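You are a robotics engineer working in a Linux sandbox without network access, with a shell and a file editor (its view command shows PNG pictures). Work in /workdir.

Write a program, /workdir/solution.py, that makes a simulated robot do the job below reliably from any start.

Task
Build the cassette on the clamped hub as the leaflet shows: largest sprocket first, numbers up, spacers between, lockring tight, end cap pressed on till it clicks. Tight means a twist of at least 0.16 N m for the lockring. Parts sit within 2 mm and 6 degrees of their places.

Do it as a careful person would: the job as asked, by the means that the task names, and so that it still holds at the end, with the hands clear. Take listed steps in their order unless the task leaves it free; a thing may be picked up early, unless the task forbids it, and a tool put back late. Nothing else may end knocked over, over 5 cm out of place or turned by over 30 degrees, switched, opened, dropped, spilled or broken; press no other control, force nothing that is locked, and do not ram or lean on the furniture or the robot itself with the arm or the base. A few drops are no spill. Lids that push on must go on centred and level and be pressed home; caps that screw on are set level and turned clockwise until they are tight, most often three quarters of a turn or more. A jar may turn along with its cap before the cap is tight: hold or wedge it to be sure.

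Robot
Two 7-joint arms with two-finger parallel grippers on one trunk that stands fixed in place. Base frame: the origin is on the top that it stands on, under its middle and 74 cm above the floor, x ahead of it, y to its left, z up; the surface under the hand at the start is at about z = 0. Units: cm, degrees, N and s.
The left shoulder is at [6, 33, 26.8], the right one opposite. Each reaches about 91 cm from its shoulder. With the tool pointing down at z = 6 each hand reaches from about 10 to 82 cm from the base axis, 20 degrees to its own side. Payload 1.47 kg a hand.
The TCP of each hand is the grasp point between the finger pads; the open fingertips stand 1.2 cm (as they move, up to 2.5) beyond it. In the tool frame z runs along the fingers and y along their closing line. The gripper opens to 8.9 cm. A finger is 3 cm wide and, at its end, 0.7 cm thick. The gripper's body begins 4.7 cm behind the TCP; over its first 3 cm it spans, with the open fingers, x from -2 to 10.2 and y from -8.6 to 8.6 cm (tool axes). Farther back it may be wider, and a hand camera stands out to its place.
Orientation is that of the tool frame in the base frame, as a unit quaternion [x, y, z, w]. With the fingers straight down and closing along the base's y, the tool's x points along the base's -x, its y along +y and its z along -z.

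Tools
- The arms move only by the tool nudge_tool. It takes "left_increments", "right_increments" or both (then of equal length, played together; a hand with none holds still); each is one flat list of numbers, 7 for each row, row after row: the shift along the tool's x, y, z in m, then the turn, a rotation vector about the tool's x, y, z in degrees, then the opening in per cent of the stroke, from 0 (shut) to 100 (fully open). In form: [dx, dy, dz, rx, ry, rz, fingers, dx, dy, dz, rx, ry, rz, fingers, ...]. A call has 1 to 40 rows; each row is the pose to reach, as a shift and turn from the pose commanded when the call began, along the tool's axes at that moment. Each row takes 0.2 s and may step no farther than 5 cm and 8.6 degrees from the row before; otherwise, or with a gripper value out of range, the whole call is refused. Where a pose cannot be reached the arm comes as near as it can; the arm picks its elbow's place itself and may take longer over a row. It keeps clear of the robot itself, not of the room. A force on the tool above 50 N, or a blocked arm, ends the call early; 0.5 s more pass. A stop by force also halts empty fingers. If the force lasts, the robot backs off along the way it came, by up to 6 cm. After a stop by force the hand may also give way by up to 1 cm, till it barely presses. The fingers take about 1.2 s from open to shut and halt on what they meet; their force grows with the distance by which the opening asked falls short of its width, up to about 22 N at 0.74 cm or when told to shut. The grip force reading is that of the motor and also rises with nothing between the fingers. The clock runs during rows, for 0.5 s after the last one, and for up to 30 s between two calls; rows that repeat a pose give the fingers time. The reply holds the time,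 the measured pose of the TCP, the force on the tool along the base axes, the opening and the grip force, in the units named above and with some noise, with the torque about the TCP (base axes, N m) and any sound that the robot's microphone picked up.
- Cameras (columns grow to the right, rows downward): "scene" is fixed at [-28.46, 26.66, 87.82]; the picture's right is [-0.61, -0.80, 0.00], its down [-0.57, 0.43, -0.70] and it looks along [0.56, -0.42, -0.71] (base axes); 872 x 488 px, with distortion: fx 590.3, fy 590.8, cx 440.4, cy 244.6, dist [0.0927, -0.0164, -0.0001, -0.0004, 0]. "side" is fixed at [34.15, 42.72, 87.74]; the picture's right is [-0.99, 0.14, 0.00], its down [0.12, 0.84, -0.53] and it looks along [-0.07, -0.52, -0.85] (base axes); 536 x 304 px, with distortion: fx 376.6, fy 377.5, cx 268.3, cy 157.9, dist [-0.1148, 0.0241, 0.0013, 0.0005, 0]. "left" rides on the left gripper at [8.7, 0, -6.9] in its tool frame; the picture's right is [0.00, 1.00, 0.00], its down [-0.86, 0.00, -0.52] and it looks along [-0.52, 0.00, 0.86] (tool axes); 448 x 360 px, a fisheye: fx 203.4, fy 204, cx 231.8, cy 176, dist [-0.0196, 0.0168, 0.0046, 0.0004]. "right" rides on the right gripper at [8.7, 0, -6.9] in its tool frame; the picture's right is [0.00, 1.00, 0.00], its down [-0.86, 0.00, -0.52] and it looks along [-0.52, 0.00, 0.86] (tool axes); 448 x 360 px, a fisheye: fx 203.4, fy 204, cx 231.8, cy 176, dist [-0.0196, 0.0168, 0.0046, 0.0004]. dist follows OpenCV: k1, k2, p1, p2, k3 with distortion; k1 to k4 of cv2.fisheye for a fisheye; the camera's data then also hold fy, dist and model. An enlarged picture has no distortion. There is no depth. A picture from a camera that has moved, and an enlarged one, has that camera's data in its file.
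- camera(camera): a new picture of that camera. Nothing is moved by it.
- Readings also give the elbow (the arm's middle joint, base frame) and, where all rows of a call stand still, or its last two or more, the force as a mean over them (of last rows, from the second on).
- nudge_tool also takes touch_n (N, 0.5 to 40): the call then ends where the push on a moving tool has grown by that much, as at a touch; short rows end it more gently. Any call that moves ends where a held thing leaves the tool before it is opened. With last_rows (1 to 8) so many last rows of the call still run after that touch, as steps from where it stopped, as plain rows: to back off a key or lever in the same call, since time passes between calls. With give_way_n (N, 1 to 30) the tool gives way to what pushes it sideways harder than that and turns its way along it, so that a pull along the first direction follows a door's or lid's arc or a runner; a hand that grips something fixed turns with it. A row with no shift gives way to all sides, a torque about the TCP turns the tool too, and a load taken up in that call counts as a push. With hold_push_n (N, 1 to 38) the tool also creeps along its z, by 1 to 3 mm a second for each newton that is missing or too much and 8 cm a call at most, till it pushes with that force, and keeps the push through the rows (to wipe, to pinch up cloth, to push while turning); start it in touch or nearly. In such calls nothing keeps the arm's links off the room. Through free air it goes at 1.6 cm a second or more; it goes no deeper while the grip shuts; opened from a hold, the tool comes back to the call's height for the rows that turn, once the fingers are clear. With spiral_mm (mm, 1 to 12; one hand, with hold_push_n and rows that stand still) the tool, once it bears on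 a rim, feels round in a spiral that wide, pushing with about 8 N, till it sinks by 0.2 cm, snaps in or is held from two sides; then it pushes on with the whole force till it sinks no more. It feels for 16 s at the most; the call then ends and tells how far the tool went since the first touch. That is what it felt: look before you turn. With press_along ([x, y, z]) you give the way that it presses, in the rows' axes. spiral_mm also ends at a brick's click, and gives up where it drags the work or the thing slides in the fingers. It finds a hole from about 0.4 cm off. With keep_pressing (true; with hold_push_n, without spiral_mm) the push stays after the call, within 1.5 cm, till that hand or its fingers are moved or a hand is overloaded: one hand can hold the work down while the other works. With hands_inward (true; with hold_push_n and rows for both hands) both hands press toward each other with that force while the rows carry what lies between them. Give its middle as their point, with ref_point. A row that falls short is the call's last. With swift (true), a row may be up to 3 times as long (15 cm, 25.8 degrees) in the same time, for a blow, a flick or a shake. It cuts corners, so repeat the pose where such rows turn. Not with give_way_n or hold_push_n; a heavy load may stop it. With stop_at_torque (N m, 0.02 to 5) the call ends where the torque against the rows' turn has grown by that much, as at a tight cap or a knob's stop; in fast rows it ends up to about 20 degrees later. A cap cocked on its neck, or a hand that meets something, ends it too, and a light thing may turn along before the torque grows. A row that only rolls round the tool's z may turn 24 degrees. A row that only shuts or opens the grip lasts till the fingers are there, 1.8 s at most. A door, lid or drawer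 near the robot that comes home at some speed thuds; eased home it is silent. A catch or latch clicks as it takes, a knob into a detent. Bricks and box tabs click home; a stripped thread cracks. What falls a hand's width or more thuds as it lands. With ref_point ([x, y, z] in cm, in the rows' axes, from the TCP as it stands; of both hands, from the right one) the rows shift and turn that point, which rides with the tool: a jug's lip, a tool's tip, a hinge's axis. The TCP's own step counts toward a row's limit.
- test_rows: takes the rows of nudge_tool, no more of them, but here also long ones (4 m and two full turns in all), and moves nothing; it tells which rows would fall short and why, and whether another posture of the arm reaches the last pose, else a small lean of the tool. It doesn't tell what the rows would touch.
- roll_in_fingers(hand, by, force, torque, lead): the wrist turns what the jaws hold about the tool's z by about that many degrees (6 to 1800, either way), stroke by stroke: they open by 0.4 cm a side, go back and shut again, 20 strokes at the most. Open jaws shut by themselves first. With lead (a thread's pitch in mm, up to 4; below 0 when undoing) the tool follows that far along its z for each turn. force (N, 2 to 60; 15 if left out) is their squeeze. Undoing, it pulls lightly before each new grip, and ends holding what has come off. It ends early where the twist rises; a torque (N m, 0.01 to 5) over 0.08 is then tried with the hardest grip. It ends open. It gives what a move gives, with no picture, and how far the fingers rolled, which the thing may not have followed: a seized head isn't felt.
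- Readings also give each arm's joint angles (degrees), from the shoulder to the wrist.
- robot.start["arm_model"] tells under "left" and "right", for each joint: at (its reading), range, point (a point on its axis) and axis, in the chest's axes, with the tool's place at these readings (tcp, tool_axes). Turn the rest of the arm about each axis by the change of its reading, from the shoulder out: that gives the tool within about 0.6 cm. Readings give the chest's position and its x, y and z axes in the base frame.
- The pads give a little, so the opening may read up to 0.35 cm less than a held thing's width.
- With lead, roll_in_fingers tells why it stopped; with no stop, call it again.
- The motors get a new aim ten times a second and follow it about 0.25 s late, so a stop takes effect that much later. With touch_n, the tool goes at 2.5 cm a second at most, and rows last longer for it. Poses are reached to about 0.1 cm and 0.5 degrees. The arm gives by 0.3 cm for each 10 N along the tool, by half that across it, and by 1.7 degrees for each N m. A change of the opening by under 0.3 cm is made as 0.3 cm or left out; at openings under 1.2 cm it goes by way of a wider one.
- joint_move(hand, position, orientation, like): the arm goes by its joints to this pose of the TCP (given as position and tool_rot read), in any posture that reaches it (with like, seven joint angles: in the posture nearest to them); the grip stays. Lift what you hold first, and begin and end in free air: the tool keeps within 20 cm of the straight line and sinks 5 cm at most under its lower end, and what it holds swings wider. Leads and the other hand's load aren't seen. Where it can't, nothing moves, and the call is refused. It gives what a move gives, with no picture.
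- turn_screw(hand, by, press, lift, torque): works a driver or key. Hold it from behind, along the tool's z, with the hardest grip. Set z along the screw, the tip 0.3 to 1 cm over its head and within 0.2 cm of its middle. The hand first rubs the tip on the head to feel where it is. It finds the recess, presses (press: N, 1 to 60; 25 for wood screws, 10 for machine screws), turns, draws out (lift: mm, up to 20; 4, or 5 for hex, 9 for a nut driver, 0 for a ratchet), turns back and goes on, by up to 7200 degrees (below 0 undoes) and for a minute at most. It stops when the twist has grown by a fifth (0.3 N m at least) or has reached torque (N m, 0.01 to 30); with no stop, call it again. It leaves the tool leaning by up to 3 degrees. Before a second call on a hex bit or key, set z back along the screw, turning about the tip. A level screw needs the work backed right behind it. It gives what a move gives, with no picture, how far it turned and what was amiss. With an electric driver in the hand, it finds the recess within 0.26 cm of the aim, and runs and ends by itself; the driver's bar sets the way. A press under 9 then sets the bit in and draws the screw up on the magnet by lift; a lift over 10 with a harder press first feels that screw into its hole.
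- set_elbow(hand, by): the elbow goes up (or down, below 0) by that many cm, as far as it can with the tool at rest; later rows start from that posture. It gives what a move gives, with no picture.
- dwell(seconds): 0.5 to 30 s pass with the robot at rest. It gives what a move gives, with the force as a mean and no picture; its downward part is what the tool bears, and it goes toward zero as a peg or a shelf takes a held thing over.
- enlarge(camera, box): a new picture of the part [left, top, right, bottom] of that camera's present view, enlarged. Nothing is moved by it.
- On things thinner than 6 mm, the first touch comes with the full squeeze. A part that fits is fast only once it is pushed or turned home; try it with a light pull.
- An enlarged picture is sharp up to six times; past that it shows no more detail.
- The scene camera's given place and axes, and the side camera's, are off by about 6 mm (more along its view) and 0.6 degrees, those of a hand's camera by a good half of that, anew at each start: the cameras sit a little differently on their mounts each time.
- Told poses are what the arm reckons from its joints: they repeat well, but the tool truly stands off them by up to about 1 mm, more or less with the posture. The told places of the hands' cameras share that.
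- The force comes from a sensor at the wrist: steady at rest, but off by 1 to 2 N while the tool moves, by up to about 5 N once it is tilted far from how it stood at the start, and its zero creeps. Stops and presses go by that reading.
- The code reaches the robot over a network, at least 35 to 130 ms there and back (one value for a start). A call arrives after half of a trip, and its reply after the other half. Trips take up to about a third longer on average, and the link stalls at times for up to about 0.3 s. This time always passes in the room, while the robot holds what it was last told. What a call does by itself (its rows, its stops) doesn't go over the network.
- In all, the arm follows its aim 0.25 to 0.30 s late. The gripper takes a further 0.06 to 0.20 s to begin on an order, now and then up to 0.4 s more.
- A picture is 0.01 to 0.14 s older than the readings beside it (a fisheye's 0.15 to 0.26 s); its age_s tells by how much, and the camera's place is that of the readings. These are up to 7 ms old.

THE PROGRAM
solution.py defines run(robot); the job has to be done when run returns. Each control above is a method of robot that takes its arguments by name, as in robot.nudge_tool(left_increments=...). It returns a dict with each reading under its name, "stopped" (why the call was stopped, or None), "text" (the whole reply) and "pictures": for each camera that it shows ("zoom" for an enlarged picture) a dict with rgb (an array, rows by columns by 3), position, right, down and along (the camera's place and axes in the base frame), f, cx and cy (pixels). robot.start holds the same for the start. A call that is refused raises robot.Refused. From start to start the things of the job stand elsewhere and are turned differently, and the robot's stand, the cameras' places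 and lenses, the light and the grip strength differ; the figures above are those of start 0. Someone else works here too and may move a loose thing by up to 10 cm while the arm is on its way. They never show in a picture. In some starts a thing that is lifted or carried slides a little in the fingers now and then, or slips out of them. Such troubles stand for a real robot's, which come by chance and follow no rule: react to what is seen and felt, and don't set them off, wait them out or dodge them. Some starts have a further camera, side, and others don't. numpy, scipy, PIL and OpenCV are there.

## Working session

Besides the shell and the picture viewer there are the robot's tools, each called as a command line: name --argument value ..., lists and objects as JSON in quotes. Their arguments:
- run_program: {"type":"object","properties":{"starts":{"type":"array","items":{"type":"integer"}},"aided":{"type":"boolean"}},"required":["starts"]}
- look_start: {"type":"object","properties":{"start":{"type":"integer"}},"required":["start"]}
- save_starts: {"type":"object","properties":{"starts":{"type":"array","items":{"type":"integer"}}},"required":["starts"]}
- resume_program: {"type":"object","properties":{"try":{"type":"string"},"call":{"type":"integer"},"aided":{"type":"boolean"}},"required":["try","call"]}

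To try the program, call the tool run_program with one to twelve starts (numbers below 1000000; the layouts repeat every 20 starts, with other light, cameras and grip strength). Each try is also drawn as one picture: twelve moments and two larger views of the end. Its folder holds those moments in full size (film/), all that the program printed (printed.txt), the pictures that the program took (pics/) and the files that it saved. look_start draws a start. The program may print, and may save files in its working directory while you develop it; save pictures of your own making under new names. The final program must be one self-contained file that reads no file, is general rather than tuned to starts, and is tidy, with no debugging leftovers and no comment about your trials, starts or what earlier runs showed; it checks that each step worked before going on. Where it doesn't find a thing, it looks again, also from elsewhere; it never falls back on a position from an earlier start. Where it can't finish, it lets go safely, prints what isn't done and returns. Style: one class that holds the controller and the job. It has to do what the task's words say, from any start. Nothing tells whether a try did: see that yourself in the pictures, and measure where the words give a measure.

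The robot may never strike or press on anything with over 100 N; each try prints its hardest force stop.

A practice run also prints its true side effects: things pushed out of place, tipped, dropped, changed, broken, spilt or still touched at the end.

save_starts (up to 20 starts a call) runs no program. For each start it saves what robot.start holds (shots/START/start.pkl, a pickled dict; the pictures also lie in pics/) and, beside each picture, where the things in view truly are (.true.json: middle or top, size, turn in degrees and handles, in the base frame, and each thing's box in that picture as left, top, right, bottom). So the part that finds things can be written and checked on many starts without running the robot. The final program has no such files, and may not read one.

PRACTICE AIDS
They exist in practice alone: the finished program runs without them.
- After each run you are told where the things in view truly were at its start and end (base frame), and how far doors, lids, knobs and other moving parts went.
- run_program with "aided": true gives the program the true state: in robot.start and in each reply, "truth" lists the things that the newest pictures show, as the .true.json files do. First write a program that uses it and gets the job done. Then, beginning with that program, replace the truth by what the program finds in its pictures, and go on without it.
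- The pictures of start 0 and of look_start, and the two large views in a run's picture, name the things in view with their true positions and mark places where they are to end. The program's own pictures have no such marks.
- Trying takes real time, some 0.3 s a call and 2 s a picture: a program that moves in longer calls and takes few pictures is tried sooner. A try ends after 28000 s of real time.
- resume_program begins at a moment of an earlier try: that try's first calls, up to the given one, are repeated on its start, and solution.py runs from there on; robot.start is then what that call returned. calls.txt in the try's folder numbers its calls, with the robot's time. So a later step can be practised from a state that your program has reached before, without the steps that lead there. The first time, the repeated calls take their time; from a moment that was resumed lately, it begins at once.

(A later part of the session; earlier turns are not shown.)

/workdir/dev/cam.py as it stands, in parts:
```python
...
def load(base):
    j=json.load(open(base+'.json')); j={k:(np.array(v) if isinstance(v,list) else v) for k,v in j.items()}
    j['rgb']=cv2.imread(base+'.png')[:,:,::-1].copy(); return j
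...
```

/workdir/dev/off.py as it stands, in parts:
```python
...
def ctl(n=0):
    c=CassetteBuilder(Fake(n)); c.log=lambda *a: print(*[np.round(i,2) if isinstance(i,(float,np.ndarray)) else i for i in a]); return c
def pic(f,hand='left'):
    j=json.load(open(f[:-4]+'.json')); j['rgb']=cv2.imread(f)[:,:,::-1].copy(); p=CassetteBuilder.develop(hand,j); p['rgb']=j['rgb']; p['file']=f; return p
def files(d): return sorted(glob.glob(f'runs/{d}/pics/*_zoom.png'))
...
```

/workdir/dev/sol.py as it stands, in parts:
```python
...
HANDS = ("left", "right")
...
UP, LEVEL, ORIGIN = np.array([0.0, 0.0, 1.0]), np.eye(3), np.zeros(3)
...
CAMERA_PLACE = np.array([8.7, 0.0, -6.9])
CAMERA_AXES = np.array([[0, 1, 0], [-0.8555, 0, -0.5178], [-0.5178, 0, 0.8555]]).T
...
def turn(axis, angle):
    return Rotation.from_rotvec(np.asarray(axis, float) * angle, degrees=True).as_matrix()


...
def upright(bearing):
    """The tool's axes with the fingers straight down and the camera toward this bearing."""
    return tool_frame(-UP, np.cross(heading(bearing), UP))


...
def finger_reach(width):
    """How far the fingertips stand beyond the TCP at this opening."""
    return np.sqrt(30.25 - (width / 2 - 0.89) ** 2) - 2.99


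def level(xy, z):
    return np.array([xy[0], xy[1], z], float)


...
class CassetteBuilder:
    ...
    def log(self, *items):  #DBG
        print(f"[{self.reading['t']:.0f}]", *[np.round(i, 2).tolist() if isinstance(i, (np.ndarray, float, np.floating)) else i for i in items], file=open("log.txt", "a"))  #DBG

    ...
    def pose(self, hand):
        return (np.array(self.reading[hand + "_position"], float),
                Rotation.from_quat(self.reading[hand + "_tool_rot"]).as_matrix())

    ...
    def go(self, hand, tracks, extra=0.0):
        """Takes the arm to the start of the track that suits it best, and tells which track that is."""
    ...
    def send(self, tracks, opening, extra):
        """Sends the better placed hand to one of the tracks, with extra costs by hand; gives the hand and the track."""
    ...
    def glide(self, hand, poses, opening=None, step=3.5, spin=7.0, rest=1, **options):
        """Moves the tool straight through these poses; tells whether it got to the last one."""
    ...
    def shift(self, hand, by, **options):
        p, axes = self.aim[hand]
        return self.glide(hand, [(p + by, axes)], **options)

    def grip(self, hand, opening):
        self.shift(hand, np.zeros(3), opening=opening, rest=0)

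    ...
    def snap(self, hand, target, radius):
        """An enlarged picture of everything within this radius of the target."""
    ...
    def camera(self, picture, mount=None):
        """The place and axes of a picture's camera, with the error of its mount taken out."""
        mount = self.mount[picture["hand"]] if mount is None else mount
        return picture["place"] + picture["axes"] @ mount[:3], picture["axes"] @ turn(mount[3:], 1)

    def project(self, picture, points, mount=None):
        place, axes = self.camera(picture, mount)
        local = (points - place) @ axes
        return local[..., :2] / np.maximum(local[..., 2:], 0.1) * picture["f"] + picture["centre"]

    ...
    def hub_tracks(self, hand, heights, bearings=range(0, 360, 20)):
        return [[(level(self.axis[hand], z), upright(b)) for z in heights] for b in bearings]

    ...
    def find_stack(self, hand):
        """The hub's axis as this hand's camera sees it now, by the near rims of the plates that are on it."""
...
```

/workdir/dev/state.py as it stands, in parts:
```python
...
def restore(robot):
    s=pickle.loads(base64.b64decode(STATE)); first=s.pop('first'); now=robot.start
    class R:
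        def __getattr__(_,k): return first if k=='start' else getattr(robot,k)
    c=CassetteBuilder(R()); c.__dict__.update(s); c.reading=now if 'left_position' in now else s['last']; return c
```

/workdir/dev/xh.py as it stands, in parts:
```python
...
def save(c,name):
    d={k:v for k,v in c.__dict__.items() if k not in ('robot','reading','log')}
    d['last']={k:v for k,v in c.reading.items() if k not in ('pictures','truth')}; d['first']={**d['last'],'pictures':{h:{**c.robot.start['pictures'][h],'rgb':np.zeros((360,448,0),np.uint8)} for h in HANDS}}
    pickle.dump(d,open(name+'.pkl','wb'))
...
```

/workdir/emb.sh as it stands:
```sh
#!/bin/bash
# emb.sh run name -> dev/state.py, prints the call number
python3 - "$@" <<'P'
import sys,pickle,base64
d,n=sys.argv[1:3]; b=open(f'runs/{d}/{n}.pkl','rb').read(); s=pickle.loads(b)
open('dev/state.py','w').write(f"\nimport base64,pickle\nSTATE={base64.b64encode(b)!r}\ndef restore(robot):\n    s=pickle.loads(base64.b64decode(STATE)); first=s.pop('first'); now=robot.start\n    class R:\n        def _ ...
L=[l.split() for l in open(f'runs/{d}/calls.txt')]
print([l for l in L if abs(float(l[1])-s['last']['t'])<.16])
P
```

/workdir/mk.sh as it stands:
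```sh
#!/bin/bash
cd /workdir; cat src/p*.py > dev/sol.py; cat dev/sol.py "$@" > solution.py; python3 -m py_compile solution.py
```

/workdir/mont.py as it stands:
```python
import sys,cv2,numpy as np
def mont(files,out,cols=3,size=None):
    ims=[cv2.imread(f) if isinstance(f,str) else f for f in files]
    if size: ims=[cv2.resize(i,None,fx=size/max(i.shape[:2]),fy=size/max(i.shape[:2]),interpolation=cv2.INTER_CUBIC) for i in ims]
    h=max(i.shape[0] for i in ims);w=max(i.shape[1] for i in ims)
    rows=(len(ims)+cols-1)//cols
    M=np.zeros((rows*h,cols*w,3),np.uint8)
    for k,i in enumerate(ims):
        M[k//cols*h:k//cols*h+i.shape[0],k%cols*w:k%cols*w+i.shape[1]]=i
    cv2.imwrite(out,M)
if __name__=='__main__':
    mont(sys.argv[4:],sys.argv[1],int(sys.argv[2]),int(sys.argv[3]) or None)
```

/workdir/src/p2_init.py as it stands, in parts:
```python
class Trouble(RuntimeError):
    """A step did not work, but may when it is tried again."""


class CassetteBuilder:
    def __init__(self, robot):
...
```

```bash
cd /workdir; cut -c1-300 runs/030_start0/log.txt | grep -v '] jm' | grep -v 'glide'
```

```text
[989] stack [0.04, -0.02, -0.07] 0.46
[990] {'name': 'shiny twelve-tooth sprocket', 'centre': [25.8, -9.0, 14.3], 'size': [5.3, 5.3, 0.2], 'yaw': -50.0, 'tilt': 0, 'foot_top_z': [14.2, 14.4]}
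[990] {'name': 'lockring', 'centre': [25.8, -9.0, 14.6], 'size': [3.8, 3.8, 1.4], 'yaw': -125.0, 'tilt': 0, 'foot_top_z': [13.9, 15.3]}
[991] [0.02, -0.1, 0.03]
[993] 0 [0.0, -0.07, 0.23] []
[994] 1 [0.0, -0.08, 0.26] []
[996] 2 [0.05, -0.1, 0.26] []
[997] 3 [0.03, -0.09, 0.26] []
[998] 4 [0.0, -0.08, 0.31] []
[1000] 5 [-0.03, -0.08, 0.26] []
[1001] 6 [0.0, -0.04, 0.3] []
[1003] 7 [0.0, -0.05, 0.28] []
[1004] 8 [-0.04, -0.05, 0.29] []
[1005] 9 [0.01, -0.08, 0.39] []
[1007] 10 [0.0, -0.07, 0.41] []
[1008] 11 [0.01, -0.07, 0.32] []
[1010] 12 [-0.02, -0.07, 0.32] []
[1011] 13 [0.0, -0.09, 0.3] []
[1011] {'name': 'shiny twelve-tooth sprocket', 'centre': [25.8, -9.0, 14.3], 'size': [5.3, 5.3, 0.2], 'yaw': -50.0, 'tilt': 0, 'foot_top_z': [14.2, 14.4]}
[1011] {'name': 'lockring', 'centre': [25.8, -9.0, 14.6], 'size': [3.8, 3.8, 1.4], 'yaw': -131.0, 'tilt': 0, 'foot_top_z': [13.9, 15.3]}
[1026] 0.3 s rolled: 1.0
strokes: 2
stopped: the twist at the wrist rose to the torque asked for
[1026] {'name': 'shiny twelve-tooth sprocket', 'centre': [25.8, -9.0, 14.3], 'size': [5.3, 5.3, 0.2], 'yaw': -50.0, 'tilt': 0, 'foot_top_z': [14.2, 14.4]}
[1026] {'name': 'lockring', 'centre': [25.8, -9.0, 14.6], 'size': [3.8, 3.8, 1.4], 'yaw': -130.0, 'tilt': 0, 'foot_top_z': [13.9, 15.3]}
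[1034] 0.45 s rolled: 60.0
strokes: 1
[1034] {'name': 'shiny twelve-tooth sprocket', 'centre': [25.8, -9.0, 14.3], 'size': [5.3, 5.3, 0.2], 'yaw': -50.0, 'tilt': 0, 'foot_top_z': [14.2, 14.4]}
[1034] {'name': 'lockring', 'centre': [25.8, -9.0, 14.6], 'size': [3.8, 3.8, 1.4], 'yaw': -130.0, 'tilt': 0, 'foot_top_z': [13.9, 15.3]}
[1042] 0.6 s rolled: 60.0
strokes: 1
[1042] {'name': 'shiny twelve-tooth sprocket', 'centre': [25.8, -9.0, 14.3], 'size': [5.3, 5.3, 0.2], 'yaw': -50.0, 'tilt': 0, 'foot_top_z': [14.2, 14.4]}
[1042] {'name': 'lockring', 'centre': [25.8, -9.0, 14.6], 'size': [3.8, 3.8, 1.4], 'yaw': -130.0, 'tilt': 0, 'foot_top_z': [13.9, 15.3]}
[1057] 0.9 s rolled: 60.0
strokes: 1
[1057] {'name': 'shiny twelve-tooth sprocket', 'centre': [25.8, -9.0, 14.3], 'size': [5.3, 5.3, 0.2], 'yaw': -50.0, 'tilt': 0, 'foot_top_z': [14.2, 14.4]}
[1057] {'name': 'lockring', 'centre': [25.8, -9.0, 14.6], 'size': [3.8, 3.8, 1.4], 'yaw': -130.0, 'tilt': 0, 'foot_top_z': [13.9, 15.3]}
```

```bash
cd /workdir; cat > dev/x9.py <<'E'
def tr(c,hand):
    for t in c.robot.camera(camera=hand)['truth']:
        if 'lock' in t['name'] or 'cap' in t['name']: c.log(t)
def loose_tracks(middle, width, depth):
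    out=[]
    for lean in (0,15,25,35,45,-15,-25,-35,-45):
        for b in range(0,360,20):
            axes=upright(b); axes=turn(axes[:,1],lean)@axes; along=axes[:,2]
            g=middle+along*(depth-finger_reach(width))
            out.append((lean,[(g-along*8,axes),(g-along*5,axes),(g,axes),(g+UP*1-along*4,axes)]))
    return out
def run(robot):
    c=restore(robot); c.aim={h:c.pose(h) for h in HANDS}; c.shift(c.hand,6*UP)
    m=np.array([17.1,-8.1,1.5]); O=loose_tracks(m,1.9,0.4); ex=np.array([4*abs(l) for l,_ in O])
    hand,n=c.send([t for _,t in O],4,{h:ex for h in HANDS}); lean,T=O[n]; c.log('lean',lean,hand,n%18*20)
    c.glide(hand,T[1:2]); c.snap(hand,m,2.2); c.glide(hand,T[2:3],touch_n=5); c.grip(hand,0); p,ax=c.pose(hand); off=(m-p)@ax; c.snap(hand,m,2.2); tr(c,hand)
    c.glide(hand,T[3:],step=1.5); c.load[hand]=np.array([[*off,1.6]]); tr(c,hand)
    trs=[[(level(c.axis[hand],z)-turn(UP,b)@ax@off,turn(UP,b)@ax) for z in (22,19,16.3)] for b in range(0,360,20)]
    T=trs[c.go(hand,trs)]; c.glide(hand,T[1:2]); c.snap(hand,level(c.axis[hand],18),2.5); axis=c.find_stack(hand); ax=T[0][1]
    c.glide(hand,[(level(axis,18.1)-ax@off,ax)]); c.snap(hand,level(c.axis[hand],17),2.5); tr(c,hand); c.hand=hand; c.off=off; c.ax=axis; save(c,'capover')
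    for z,f in ((16.0,5),(16.0,12),(16.0,25)):
        c.glide(hand,[(level(axis,z)-ax@off,ax)],step=.2,touch_n=f); c.log('cap at',c.pose(hand)[0]+ax@off,c.reading['text'].split('chest axes')[1][60:],c.reading[hand+'_ft_force']); c.snap(hand,level(c.axis[hand],16),2.5); tr(c,hand)
    c.grip(hand,3.2); c.load[hand]=np.zeros((0,4)); c.snap(hand,level(c.axis[hand],16),2.5); c.shift(hand,4*UP); tr(c,hand); save(c,'capset')
E
./mk.sh dev/xh.py dev/state.py dev/x9.py
```

```text
(no output)
```

resume_program --try "029_start0" --call 612 --aided true

```text
start 0: the program ran to its end; ended at 1030 s after 42 calls; force stops 0; side effects: none; picture: runs/031_start0/film.png
truly, at the start (base frame, cm): spoke guard middle [35.2, -34.0, 7.7], turned -90.0 degrees; shiny thirty-two-tooth sprocket middle [37.6, 15.8, 7.3], turned -90.0 degrees; sprocket spacer middle [12.4, 4.3, 2.7], turned -90.0 degrees; shiny twenty-eight-tooth sprocket middle [30.3, -34.0, 6.5], turned -90.0 degrees; sprocket spacer middle [11.9, -20.6, 2.7], turned -93.0 degrees; shiny twenty-five-tooth sprocket middle [27.9, 15.8, 5.9], turned -90.0 degrees; sprocket spacer middle [18.8, 4.2, 2.7], turned -90.0 degrees; shiny twenty-two-tooth sprocket middle [32.7, 15.8, 5.3], turned -90.0 degrees; sprocket spacer middle [18.3, -20.9, 2.7], turned -93.0 degrees; shiny twenty-tooth sprocket middle [20.6, -34.0, 4.9], turned -90.0 degrees; sprocket spacer middle [25.2, 4.2, 2.7], turned -90.0 degrees; shiny eighteen-tooth sprocket middle [23.1, 15.7, 4.5], turned -90.0 degrees; sprocket spacer middle [24.7, -21.2, 2.7], turned -93.0 degrees; shiny sixteen-tooth sprocket middle [25.4, -34.0, 4.1], turned -90.0 degrees; sprocket spacer middle [31.6, 4.2, 2.7], turned -90.0 degrees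; shiny fourteen-tooth sprocket middle [18.2, 15.7, 3.7], turned -90.0 degrees
truly, at the end (base frame, cm): spoke guard middle [25.8, -9.0, 10.4], turned -54.0 degrees; shiny thirty-two-tooth sprocket middle [25.8, -9.0, 10.9], turned -10.0 degrees; shiny twenty-eight-tooth sprocket middle [25.8, -9.0, 11.3], turned -50.0 degrees; shiny twenty-five-tooth sprocket middle [25.8, -9.0, 11.8], turned -10.0 degrees; shiny twenty-two-tooth sprocket middle [25.8, -9.0, 12.2], turned -10.0 degrees; sprocket spacer middle [25.8, -9.0, 14.1], turned -83.0 degrees; shiny twenty-tooth sprocket middle [25.8, -9.0, 12.6], turned -10.0 degrees; shiny eighteen-tooth sprocket middle [25.8, -9.0, 13.0], turned -170.0 degrees; shiny sixteen-tooth sprocket middle [25.8, -9.0, 13.4], turned -50.0 degrees; shiny fourteen-tooth sprocket middle [25.8, -9.0, 13.9], turned -130.0 degrees; shiny twelve-tooth sprocket middle [25.8, -9.0, 14.3], turned -50.0 degrees; lockring middle [25.8, -9.0, 14.6], turned -125.0 degrees; axle end cap middle [25.8, -9.0, 15.8], turned -58.0 degrees; peg board middle [21.5, -21.0, 1.5], turned -93.0 degrees; peg board middle [22.0, 4.2, 1.5], turned -90.0 degrees; leaflet middle [51.7, -9.0, 13.3], turned -87.0 degrees
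```

```bash
cd /workdir; cut -c1-330 runs/031_start0/log.txt | grep -v '] jm' | grep -v "'lockring"; python3 mont.py v/a.png 3 420 $(ls runs/031_start0/pics/*zoom.png | tail -9)
```

```text
[990] glide right [25.8, -8.97, 23.01] err [0.0, 0.04, 0.02] 0.0 w 5.15 F [-0.4, -0.2, -0.4]  []
[990] send {'left': 177, 'right': 246}
[994] glide left [25.56, 46.68, 44.29] err [-0.01, 0.0, 0.0] 0.0 w 4.0 F [-0.8, -0.9, 0.1]  []
[1004] glide left [12.83, -8.1, 10.66] err [0.04, 0.04, 0.04] 0.13 w 4.0 F [-1.1, -0.8, 2.0]  []
[1004] lean -25 left 180
[1006] glide left [14.1, -8.1, 7.94] err [-0.02, -0.02, -0.01] 0.18 w 4.0 F [-0.6, -1.1, 2.1]  []
[1008] glide left [16.21, -8.1, 3.41] err [-0.01, -0.03, -0.0] 0.13 w 4.0 F [-0.9, -1.4, 2.4]  []
[1010] glide left [16.21, -8.1, 3.41] err [-0.01, -0.03, -0.0] 0.13 w 1.87 F [-1.1, -1.5, 2.4]  []
[1010] {'name': 'axle end cap', 'centre': [17.1, -8.1, 1.0], 'size': [1.9, 1.9, 2.0], 'yaw': -85.0, 'tilt': 0, 'foot_top_z': [0.0, 2.0]}
[1010] {'name': 'slotted block', 'centre': [27.9, 15.8, 1.1], 'size': [11.0, 22.4, 2.2], 'yaw': -90.0, 'tilt': 0, 'foot_top_z': [0.0, 2.2]}
[1010] {'name': 'slotted block', 'centre': [25.4, -33.9, 1.1], 'size': [11.3, 22.4, 2.2], 'yaw': -90.0, 'tilt': 0, 'foot_top_z': [0.0, 2.2]}
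[1012] glide left [14.52, -8.1, 8.04] err [-0.01, 0.04, -0.02] 0.13 w 1.87 F [-0.9, -0.7, 2.2]  []
[1012] {'name': 'axle end cap', 'centre': [15.4, -8.0, 5.6], 'size': [1.9, 1.9, 2.0], 'yaw': -85.0, 'tilt': 0, 'foot_top_z': [4.6, 6.6]}
[1012] {'name': 'slotted block', 'centre': [27.9, 15.8, 1.1], 'size': [11.0, 22.4, 2.2], 'yaw': -90.0, 'tilt': 0, 'foot_top_z': [0.0, 2.2]}
[1019] glide left [25.08, -9.28, 23.91] err [-0.01, -0.02, 0.0] 0.28 w 1.87 F [-0.4, -0.4, 2.8]  []
[1020] glide left [25.08, -9.28, 20.91] err [-0.05, -0.02, 0.01] 0.28 w 1.87 F [-0.6, -1.0, 2.3]  []
[1020] stack [-0.13, -0.1, 0.07] 0.43
[1021] glide left [24.94, -9.38, 20.01] err [-0.04, -0.04, -0.02] 0.28 w 1.87 F [-0.8, -0.6, 2.0]  []
[1021] {'name': 'axle end cap', 'centre': [25.8, -9.1, 17.6], 'size': [1.9, 1.9, 2.0], 'yaw': -60.0, 'tilt': 0, 'foot_top_z': [16.6, 18.6]}
[1021] {'name': 'slotted block', 'centre': [25.4, -33.9, 1.1], 'size': [11.3, 22.4, 2.2], 'yaw': -90.0, 'tilt': 0, 'foot_top_z': [0.0, 2.2]}
[1023] glide left [24.94, -9.38, 17.91] err [0.02, 0.01, 1.38] 0.28 w 1.87 F [-0.8, -0.4, 2.7] stopped in row 6 (left hand): the force on the tool changed by as much []
[1023] cap at [25.8, -9.03, 17.38] d in row 6 (left hand): the force on the tool changed by as much as was asked; the commanded pose now lies on the row's line, as far along as the tool got [-0.8, -0.4, 2.7]
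[1023] {'name': 'axle end cap', 'centre': [25.8, -9.1, 16.9], 'size': [1.9, 1.9, 2.0], 'yaw': -60.0, 'tilt': 0, 'foot_top_z': [15.9, 17.9]}
[1026] glide left [24.94, -9.38, 17.91] err [-0.03, -0.02, 0.29] 0.23 w 1.87 F [-0.7, 3.4, 10.9]  []
[1026] cap at [25.75, -9.06, 16.29]  [-0.7, 3.4, 10.9]
[1026] {'name': 'axle end cap', 'centre': [25.8, -9.0, 15.8], 'size': [1.9, 1.9, 2.0], 'yaw': -59.0, 'tilt': 4, 'foot_top_z': [14.8, 16.9]}
[1027] glide left [24.94, -9.38, 17.91] err [-0.03, -0.02, 0.29] 0.23 w 1.87 F [-0.7, 3.6, 11.0]  []
[1027] cap at [25.75, -9.06, 16.29]  [-0.7, 3.6, 11.0]
[1027] {'name': 'axle end cap', 'centre': [25.8, -9.0, 15.8], 'size': [1.9, 1.9, 2.0], 'yaw': -59.0, 'tilt': 4, 'foot_top_z': [14.8, 16.9]}
[1029] glide left [24.94, -9.38, 17.91] err [-0.03, -0.0, 0.29] 0.33 w 3.2 F [-0.6, -0.6, 2.2]  []
[1030] glide left [24.94, -9.38, 21.91] err [-0.06, -0.01, 0.0] 0.44 w 3.2 F [-0.6, -0.7, 2.2]  []
[1030] {'name': 'axle end cap', 'centre': [25.8, -9.0, 15.8], 'size': [1.9, 1.9, 2.0], 'yaw': -58.0, 'tilt': 0, 'foot_top_z': [14.8, 16.8]}
```

View /workdir/v/a.png

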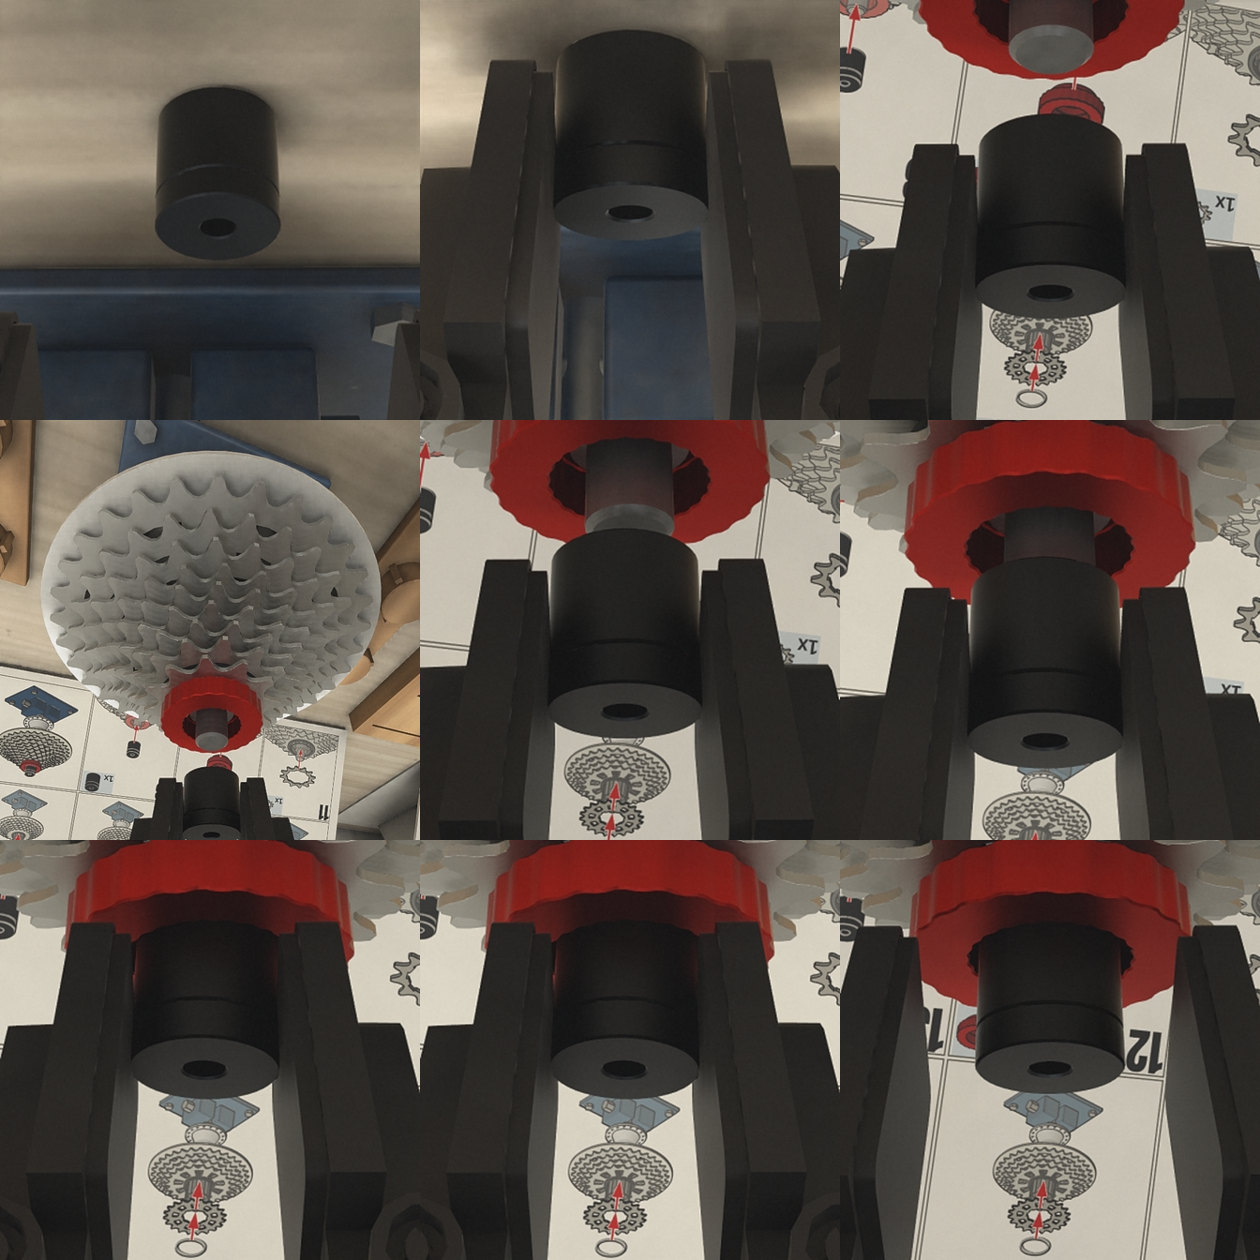

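```bash
cd /workdir; grep -i -n "click\|sound\|heard" runs/031_start0/log.txt runs/031_start0/printed.txt runs/0[12]*/log.txt | cut -c1-250 | head; ls runs/031_start0; ./emb.sh 031_start0 capset
```

```text
runs/019_start4/log.txt:255:[373] glide left [37.32, 15.31, 22.0] err [0.01, 0.03, 0.04] 0.11 w 4.99 F [-0.3, -0.2, -0.7]  ['heard: thud']
runs/019_start4/log.txt:258:[375] glide left [37.32, 15.31, 22.0] err [0.01, 0.03, 0.02] 0.11 w 1.79 F [-0.2, -0.2, -0.6]  ['heard: thud, thud']
calls.txt
capover.pkl
capset.pkl
film
film.png
log.txt
pics
printed.txt
solution.py
[['653', '1030.0', 's', 'nudge_tool'], ['654', '1030.1', 's', 'camera']]
```

```bash
cd /workdir; cat > dev/x10.py <<'E'
def tr(c,hand):
    for t in c.robot.camera(camera=hand)['truth']:
        if 'cap' in t['name']: c.log(t)
def run(robot):
    c=restore(robot); c.aim={h:c.pose(h) for h in HANDS}; hand=c.hand
    c.grip(hand,0.3)
    r=finger_reach(0.3); trs=c.hub_tracks(hand,(23,20.5,16.8+r)); T=trs[c.go(hand,trs)]; c.glide(hand,T[1:2]); axis=c.find_stack(hand); ax=T[0][1]
    c.glide(hand,[(level(axis,17.2+r),ax)])
    for z in np.arange(16.9,15.7,-0.12):
        c.glide(hand,[(level(axis,z+r),ax)],rest=3); c.log('tip at',c.pose(hand)[0][2]-r,c.reading['text'].split('chest axes')[1][60:],c.reading[hand+'_ft_force'])
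    c.snap(hand,level(c.axis[hand],16),2.5); tr(c,hand)
    c.shift(hand,4*UP); tr(c,hand)
E
./mk.sh dev/xh.py dev/state.py dev/x10.py
```

```text
(no output)
```

resume_program --try "031_start0" --call 654 --aided true

```text
start 0: the program ran to its end; ended at 1052 s after 22 calls; force stops 0; side effects: none; picture: runs/032_start0/film.png
truly, at the start (base frame, cm): spoke guard middle [35.2, -34.0, 7.7], turned -90.0 degrees; shiny thirty-two-tooth sprocket middle [37.6, 15.8, 7.3], turned -90.0 degrees; sprocket spacer middle [12.4, 4.3, 2.7], turned -90.0 degrees; shiny twenty-eight-tooth sprocket middle [30.3, -34.0, 6.5], turned -90.0 degrees; sprocket spacer middle [11.9, -20.6, 2.7], turned -93.0 degrees; shiny twenty-five-tooth sprocket middle [27.9, 15.8, 5.9], turned -90.0 degrees; sprocket spacer middle [18.8, 4.2, 2.7], turned -90.0 degrees; shiny twenty-two-tooth sprocket middle [32.7, 15.8, 5.3], turned -90.0 degrees; sprocket spacer middle [18.3, -20.9, 2.7], turned -93.0 degrees; shiny twenty-tooth sprocket middle [20.6, -34.0, 4.9], turned -90.0 degrees; sprocket spacer middle [25.2, 4.2, 2.7], turned -90.0 degrees; shiny eighteen-tooth sprocket middle [23.1, 15.7, 4.5], turned -90.0 degrees; sprocket spacer middle [24.7, -21.2, 2.7], turned -93.0 degrees; shiny sixteen-tooth sprocket middle [25.4, -34.0, 4.1], turned -90.0 degrees; sprocket spacer middle [31.6, 4.2, 2.7], turned -90.0 degrees; shiny fourteen-tooth sprocket middle [18.2, 15.7, 3.7], turned -90.0 degrees
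truly, at the end (base frame, cm): spoke guard middle [25.8, -9.0, 10.4], turned -54.0 degrees; shiny thirty-two-tooth sprocket middle [25.8, -9.0, 10.9], turned -10.0 degrees; shiny twenty-eight-tooth sprocket middle [25.8, -9.0, 11.3], turned -50.0 degrees; shiny twenty-five-tooth sprocket middle [25.8, -9.0, 11.8], turned -10.0 degrees; shiny twenty-two-tooth sprocket middle [25.8, -9.0, 12.2], turned -10.0 degrees; sprocket spacer middle [25.8, -9.0, 14.1], turned -83.0 degrees; shiny twenty-tooth sprocket middle [25.8, -9.0, 12.6], turned -10.0 degrees; shiny eighteen-tooth sprocket middle [25.8, -9.0, 13.0], turned -170.0 degrees; shiny sixteen-tooth sprocket middle [25.8, -9.0, 13.4], turned -50.0 degrees; shiny fourteen-tooth sprocket middle [25.8, -9.0, 13.9], turned -130.0 degrees; shiny twelve-tooth sprocket middle [25.8, -9.0, 14.3], turned -50.0 degrees; lockring middle [25.8, -9.0, 14.6], turned -125.0 degrees; axle end cap middle [25.8, -9.0, 15.7], turned -63.0 degrees; peg board middle [21.5, -21.0, 1.5], turned -93.0 degrees; peg board middle [22.0, 4.2, 1.5], turned -90.0 degrees; leaflet middle [51.7, -9.0, 13.3], turned -87.0 degrees
```

```bash
cd /workdir; cut -c1-330 runs/032_start0/log.txt | grep -v '] jm' | grep -v "glide"
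```

```text
[1036] stack [-0.07, -0.1, 0.13] 0.39
[1038] tip at 16.94  [-0.8, -0.9, -0.1]
[1040] tip at 16.81  [-1.0, -0.8, -0.1]
[1041] tip at 16.77  [-0.9, 0.0, 2.7]
[1042] tip at 16.77  [-0.9, -0.5, 4.3]
[1044] tip at 16.77  [-1.4, -1.2, 6.2]
[1045] tip at 16.76  [-1.5, -0.2, 8.1]
[1047] tip at 16.67 
heard: snap [-0.6, 1.2, 9.0]
[1048] tip at 16.67 , 1.0]] [-2.8, 3.1, 14.1]
[1050] tip at 16.67 , 1.0]] [-1.5, 3.0, 15.7]
[1051] tip at 16.67 , 1.0]] [-2.0, 4.0, 18.0]
[1051] {'name': 'axle end cap', 'centre': [25.8, -9.0, 15.7], 'size': [1.9, 1.9, 2.0], 'yaw': -63.0, 'tilt': 0, 'foot_top_z': [14.7, 16.7]}
[1052] {'name': 'axle end cap', 'centre': [25.8, -9.0, 15.7], 'size': [1.9, 1.9, 2.0], 'yaw': -63.0, 'tilt': 0, 'foot_top_z': [14.7, 16.7]}
```

```bash
cd /workdir; ls runs | tr '\n' ' '; cat dev/t7.py; ls runs/014_start0/pics | head -30; tail -12 runs/014_start0/solution.py
```

```text
002_start0 003_start0 004_start0 005_start0 006_start0 007_start0 008_start0 009_start0 010_start0 011_start0 012_start0 013_start0 014_start0 014_start16 014_start3 014_start4 015_start0 016_start0 017_start0 018_start0 019_start0 019_start4 020_start4 021_start4 022_start0 023_start0 024_start0 025_start0 026_start0 027_start0 028_start0 029_start0 030_start0 031_start0 032_start0 from off import *
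ims=[]
def calibrate(c,h,W,Z):
    rings=[];obs=[];hub=[]
    for p in W:
        for r in c.pegged_spacers(p,c.hub,25):
            d=[np.linalg.norm(r-x) for x in rings]
            if not d or min(d)>2.5: rings.append(r); d.append(0)
            obs.append((p,int(np.argmin(d)),c.project(p,r)))
    for p in Z:
        v=c.bare_hub(p,c.hub,1.5); hub.append((p,c.project(p,c.hub_model(p,v,v[2])[::12,0]))); print('   ',v,c.spline_phase(p,v,v[2]),end='')
    def res(v):
        X=np.c_[v[8:].reshape(-1,2),[PEG_TOP]*len(rings)]
        e=[(c.project(p,X[k],v[:6])-u)/p['f']*35/0.1 for p,k,u in obs]; e2=[(c.project(p,c.hub_model(p,v[6:8])[::12,0],v[:6])-u)/p['f']*22/0.03 for p,u in hub]
        return np.r_[np.ravel(e),np.ravel(e2),v[:3]/.5,v[3:6]/.4]
    r=least_squares(res,np.r_[np.zeros(6),c.hub[:2],np.array(rings)[:,:2].ravel()]); X=r.x[8:].reshape(-1,2); c.mount[h]=r.x[:6]
    T=np.array(TRUE[n]['sp']);E=np.array([x-T[np.linalg.norm(T[:,:2]-x,axis=1).argmin(),:2] for x in X]); E=E[np.linalg.norm(E,axis=1)<1.5]
    print('\n',n,h,r.x[:6],'hub',r.x[6:8],'err',E.mean(0),E.std(0))
HUBS={0:(26,-9),3:(26,-4),4:(36,16),16:(36,-14)}
def setup(n_):
    global n; n=n_
    c=ctl(n); c.hub=np.array([*HUBS[n],0.]); P=[pic(f) for f in files(f'014_start{n}')]
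    k=[i for i,p in enumerate(P) if p['f']<300]
    for i,p in enumerate(P): p['hand']='left' if i==0 or i>=k[4] else 'right'
    W=[P[i] for i in k]; Z=[P[i+1] for i in k[2:]]
    for h in HANDS: calibrate(c,h,[p for p in W if p['hand']==h],[p for p in Z if p['hand']==h])
    return c,P,W
if __name__=='__main__':
  for n in (0,3,4,16):
    c,P,W=setup(n)
    t=time.time(); G=c.rack_guesses(W); print(np.array(G),time.time()-t)
    R=[p for p in P if 450<p['f']<600 and p['place'][2]>36.5]
    for p,ks in zip(R,([0,2,7,5,9],[1,4,3,6,8])):
        pl=TRUE[n]['plates']; mid=np.mean([pl[k][0] for k in ks],0); g=min(G,key=lambda g:np.linalg.norm(g[:2]-mid[:2]))
        v,sh=c.fit(p,lambda v:rack_shape(*v),g,BLUE,8,.03); print(' rack',v,round(sh,2),'true',mid[:2],np.degrees(np.arctan2(-pl[ks[0]][1][1],-pl[ks[0]][1][0])).round())
        S=np.zeros((5,10));sp=grid(.15,.075).reshape(-1,3);shp=[]
        for j in range(5):
            foot=level(v,0)+heading(v[2])*SLOT_PITCH*(2-j)
            for k in range(10):
                m,ok=c.racked_model(p,k,foot,v[2]+180); S[j,k]=c.support(p,m[ok]+sp[:,None,None],EITHER).max()
            k=ks[j]; m,ok=c.racked_model(p,k,foot,v[2]+180); w,sh=c.fit(p,lambda w:m[ok]+level(w,0),[0,0],EITHER,2.5); shp.append(m[ok]+level(w,0))
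            print('   ',k,S[j],'OK' if S[j].argmax()==k else 'BAD',round(sh,2),foot[:2]+w-pl[k][0][:2])
        if n==3: ims.append(draw(c,p,shp,2))
  mont(ims,'v/a.png',2)
000_left.json
000_left.png
000_right.json
000_right.png
000_scene.json
000_scene.png
000_side.json
000_side.png
004_zoom.json
004_zoom.png
009_zoom.json
009_zoom.png
013_zoom.json
013_zoom.png
014_zoom.json
014_zoom.png
019_zoom.json
019_zoom.png
020_zoom.json
020_zoom.png
025_zoom.json
025_zoom.png
030_zoom.json
030_zoom.png
032_zoom.json
032_zoom.png
039_zoom.json
039_zoom.png
040_zoom.json
040_zoom.png
        ks=[1,4,3,6,8] if h=='left' else [0,2,7,5,9]
        mid=np.mean([c.racked[k][0] for k in ks],0); n=c.racked[ks[0]][1]
        try:
            print(c.look(h,level(mid+n*14,38),mid)); c.shift(h,np.zeros(3)); c.snap(h,mid,15)
        except RuntimeError as e: print(e)
        for k in (ks[0],ks[-1]):
            m,n=c.racked[k]; r=PLATES[k][1]; T=[]
            for g in (1,-1):
                R=tool_frame(-UP,g*n); p=level(m,max(m[2]+r+9,19)); T.append([(p,R),(p+n*(7 if k<2 else -7),R),(p,R),(m+UP*(r+1),R)])
            try:
                c.grip(h,2); i=c.go(h,T); c.shift(h,np.zeros(3)); c.snap(h,m,r+2.5); c.glide(h,[T[i][1]]); c.snap(h,m,r+2.5); c.shift(h,UP*6,opening=STROKE)
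            except RuntimeError as e: print(k,e)
```

```bash
cd /workdir; python3 mont.py v/a.png 2 620 runs/014_start3/pics/004_zoom.png runs/014_start3/pics/009_zoom.png $(ls runs/014_start3/pics/*zoom.png | sed -n '3p;7p')
```

```text
(no output)
```

View /workdir/v/a.png

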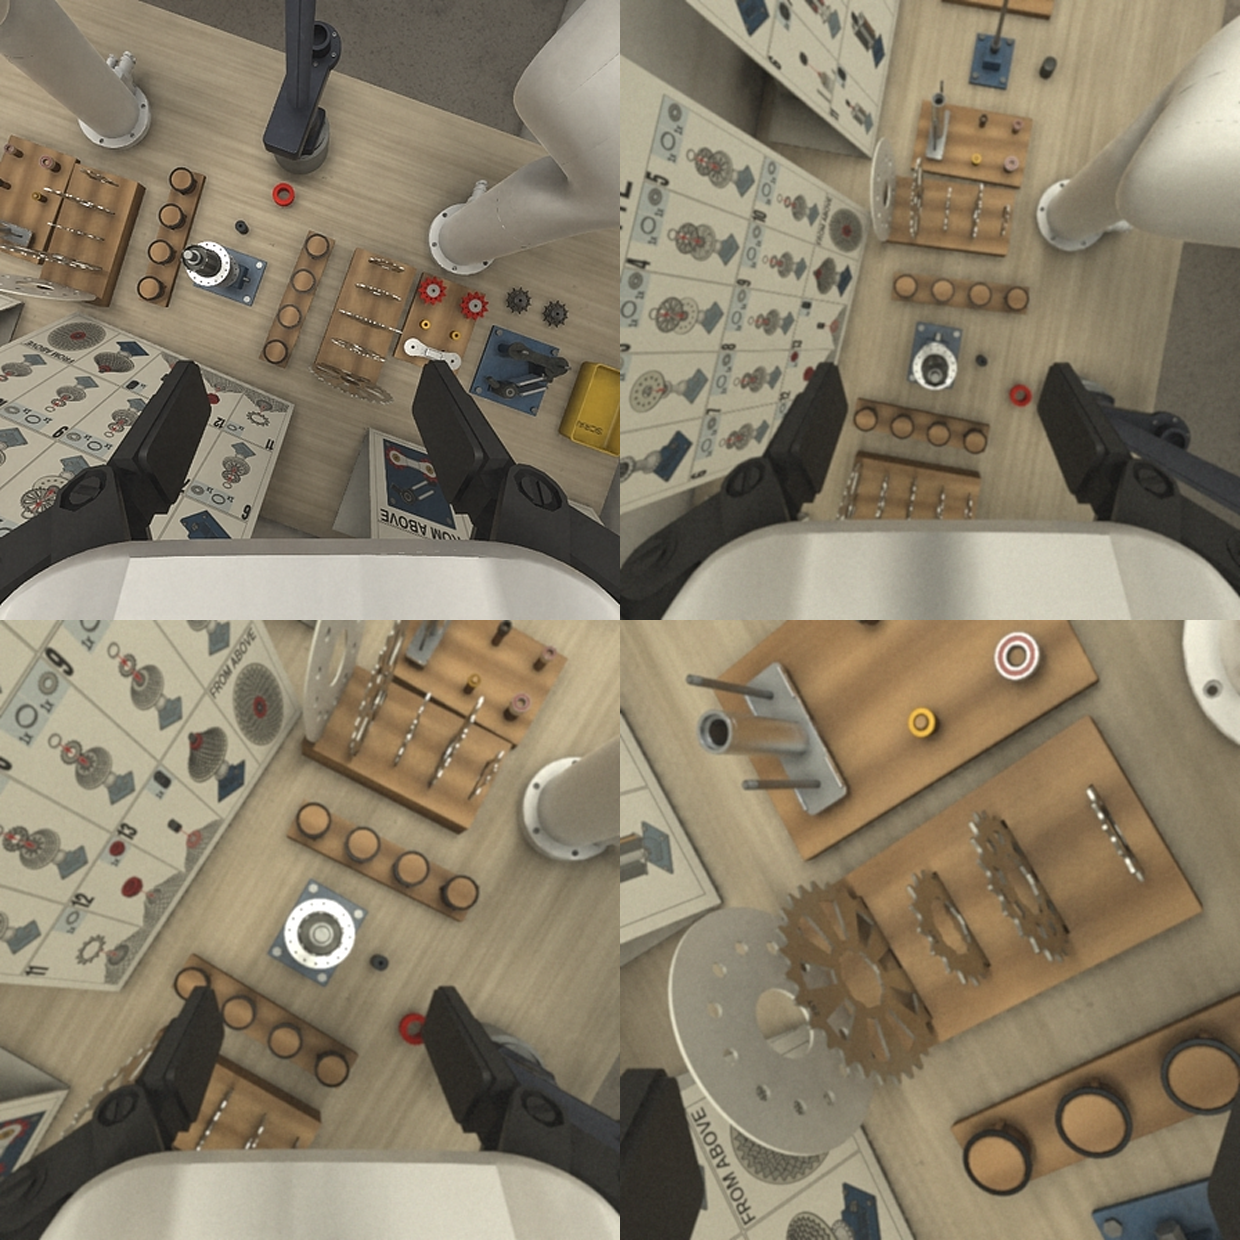

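```bash
cd /workdir; cp -r src src_old1; sed -i 's/Trouble/RuntimeError/g' src/p4_move.py
python3 - <<'E'
import re
s=open('/workdir/src/p2_init.py').read()
s=s.replace('''class Trouble(RuntimeError):
    """A step did not work, but may when it is tried again."""


''','')
open('/workdir/src/p2_init.py','w').write(s)
E
cat > dev/t14.py <<'E'
from off import *
ims=[]
def hulls(width):
    half,tip=width/2,finger_reach(width)
    ends=[(half-0.2,half+1.1,tip+0.2),(half-0.2,half+2.6,tip-5.0),(2,5.6+0.72*half,-4.3-0.5*half)]
    parts=[[(x,s*y,z) for x in (-1.7,1.7) for *ys,z in ends[n:n+2] for y in ys] for n in (0,1) for s in (1,-1)]
    return parts+[[(x,y,z) for x,z in ((3.2,-4.7),(-2,-4.7),(4.5,-8)) for y in (-9,9)]]
c=ctl(3)
for f in ['runs/014_start3/pics/004_zoom.png',files('014_start3')[2]]:
    p=pic(f); im=p['rgb'][:,:,::-1].copy()
    axes=p['axes']@CAMERA_AXES.T  # only right for centred boxes
    print(p['f'],p['centre'],im.shape)
    for h in hulls(8.9):
        P=(np.array(h)-CAMERA_PLACE)@axes.T+p['place']
        cv2.polylines(im,[cv2.convexHull(c.project(p,P).astype(np.int32))],True,(0,255,0))
    ims.append(im)
ims+= [cv2.resize(np.vstack([np.hstack([cv2.imread(f'shots/{n}/pics/000_scene.png') for n in range(r,r+2)]) for r in range(k,k+8,2)]),(640,640)) for k in (0,8)]
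mont(ims,'v/a.png',2)
E
python3 dev/t14.py
```

```text
187.1 [225.8 223.8] (448, 448, 3)
194.4 [225.7 225. ] (448, 448, 3)
```

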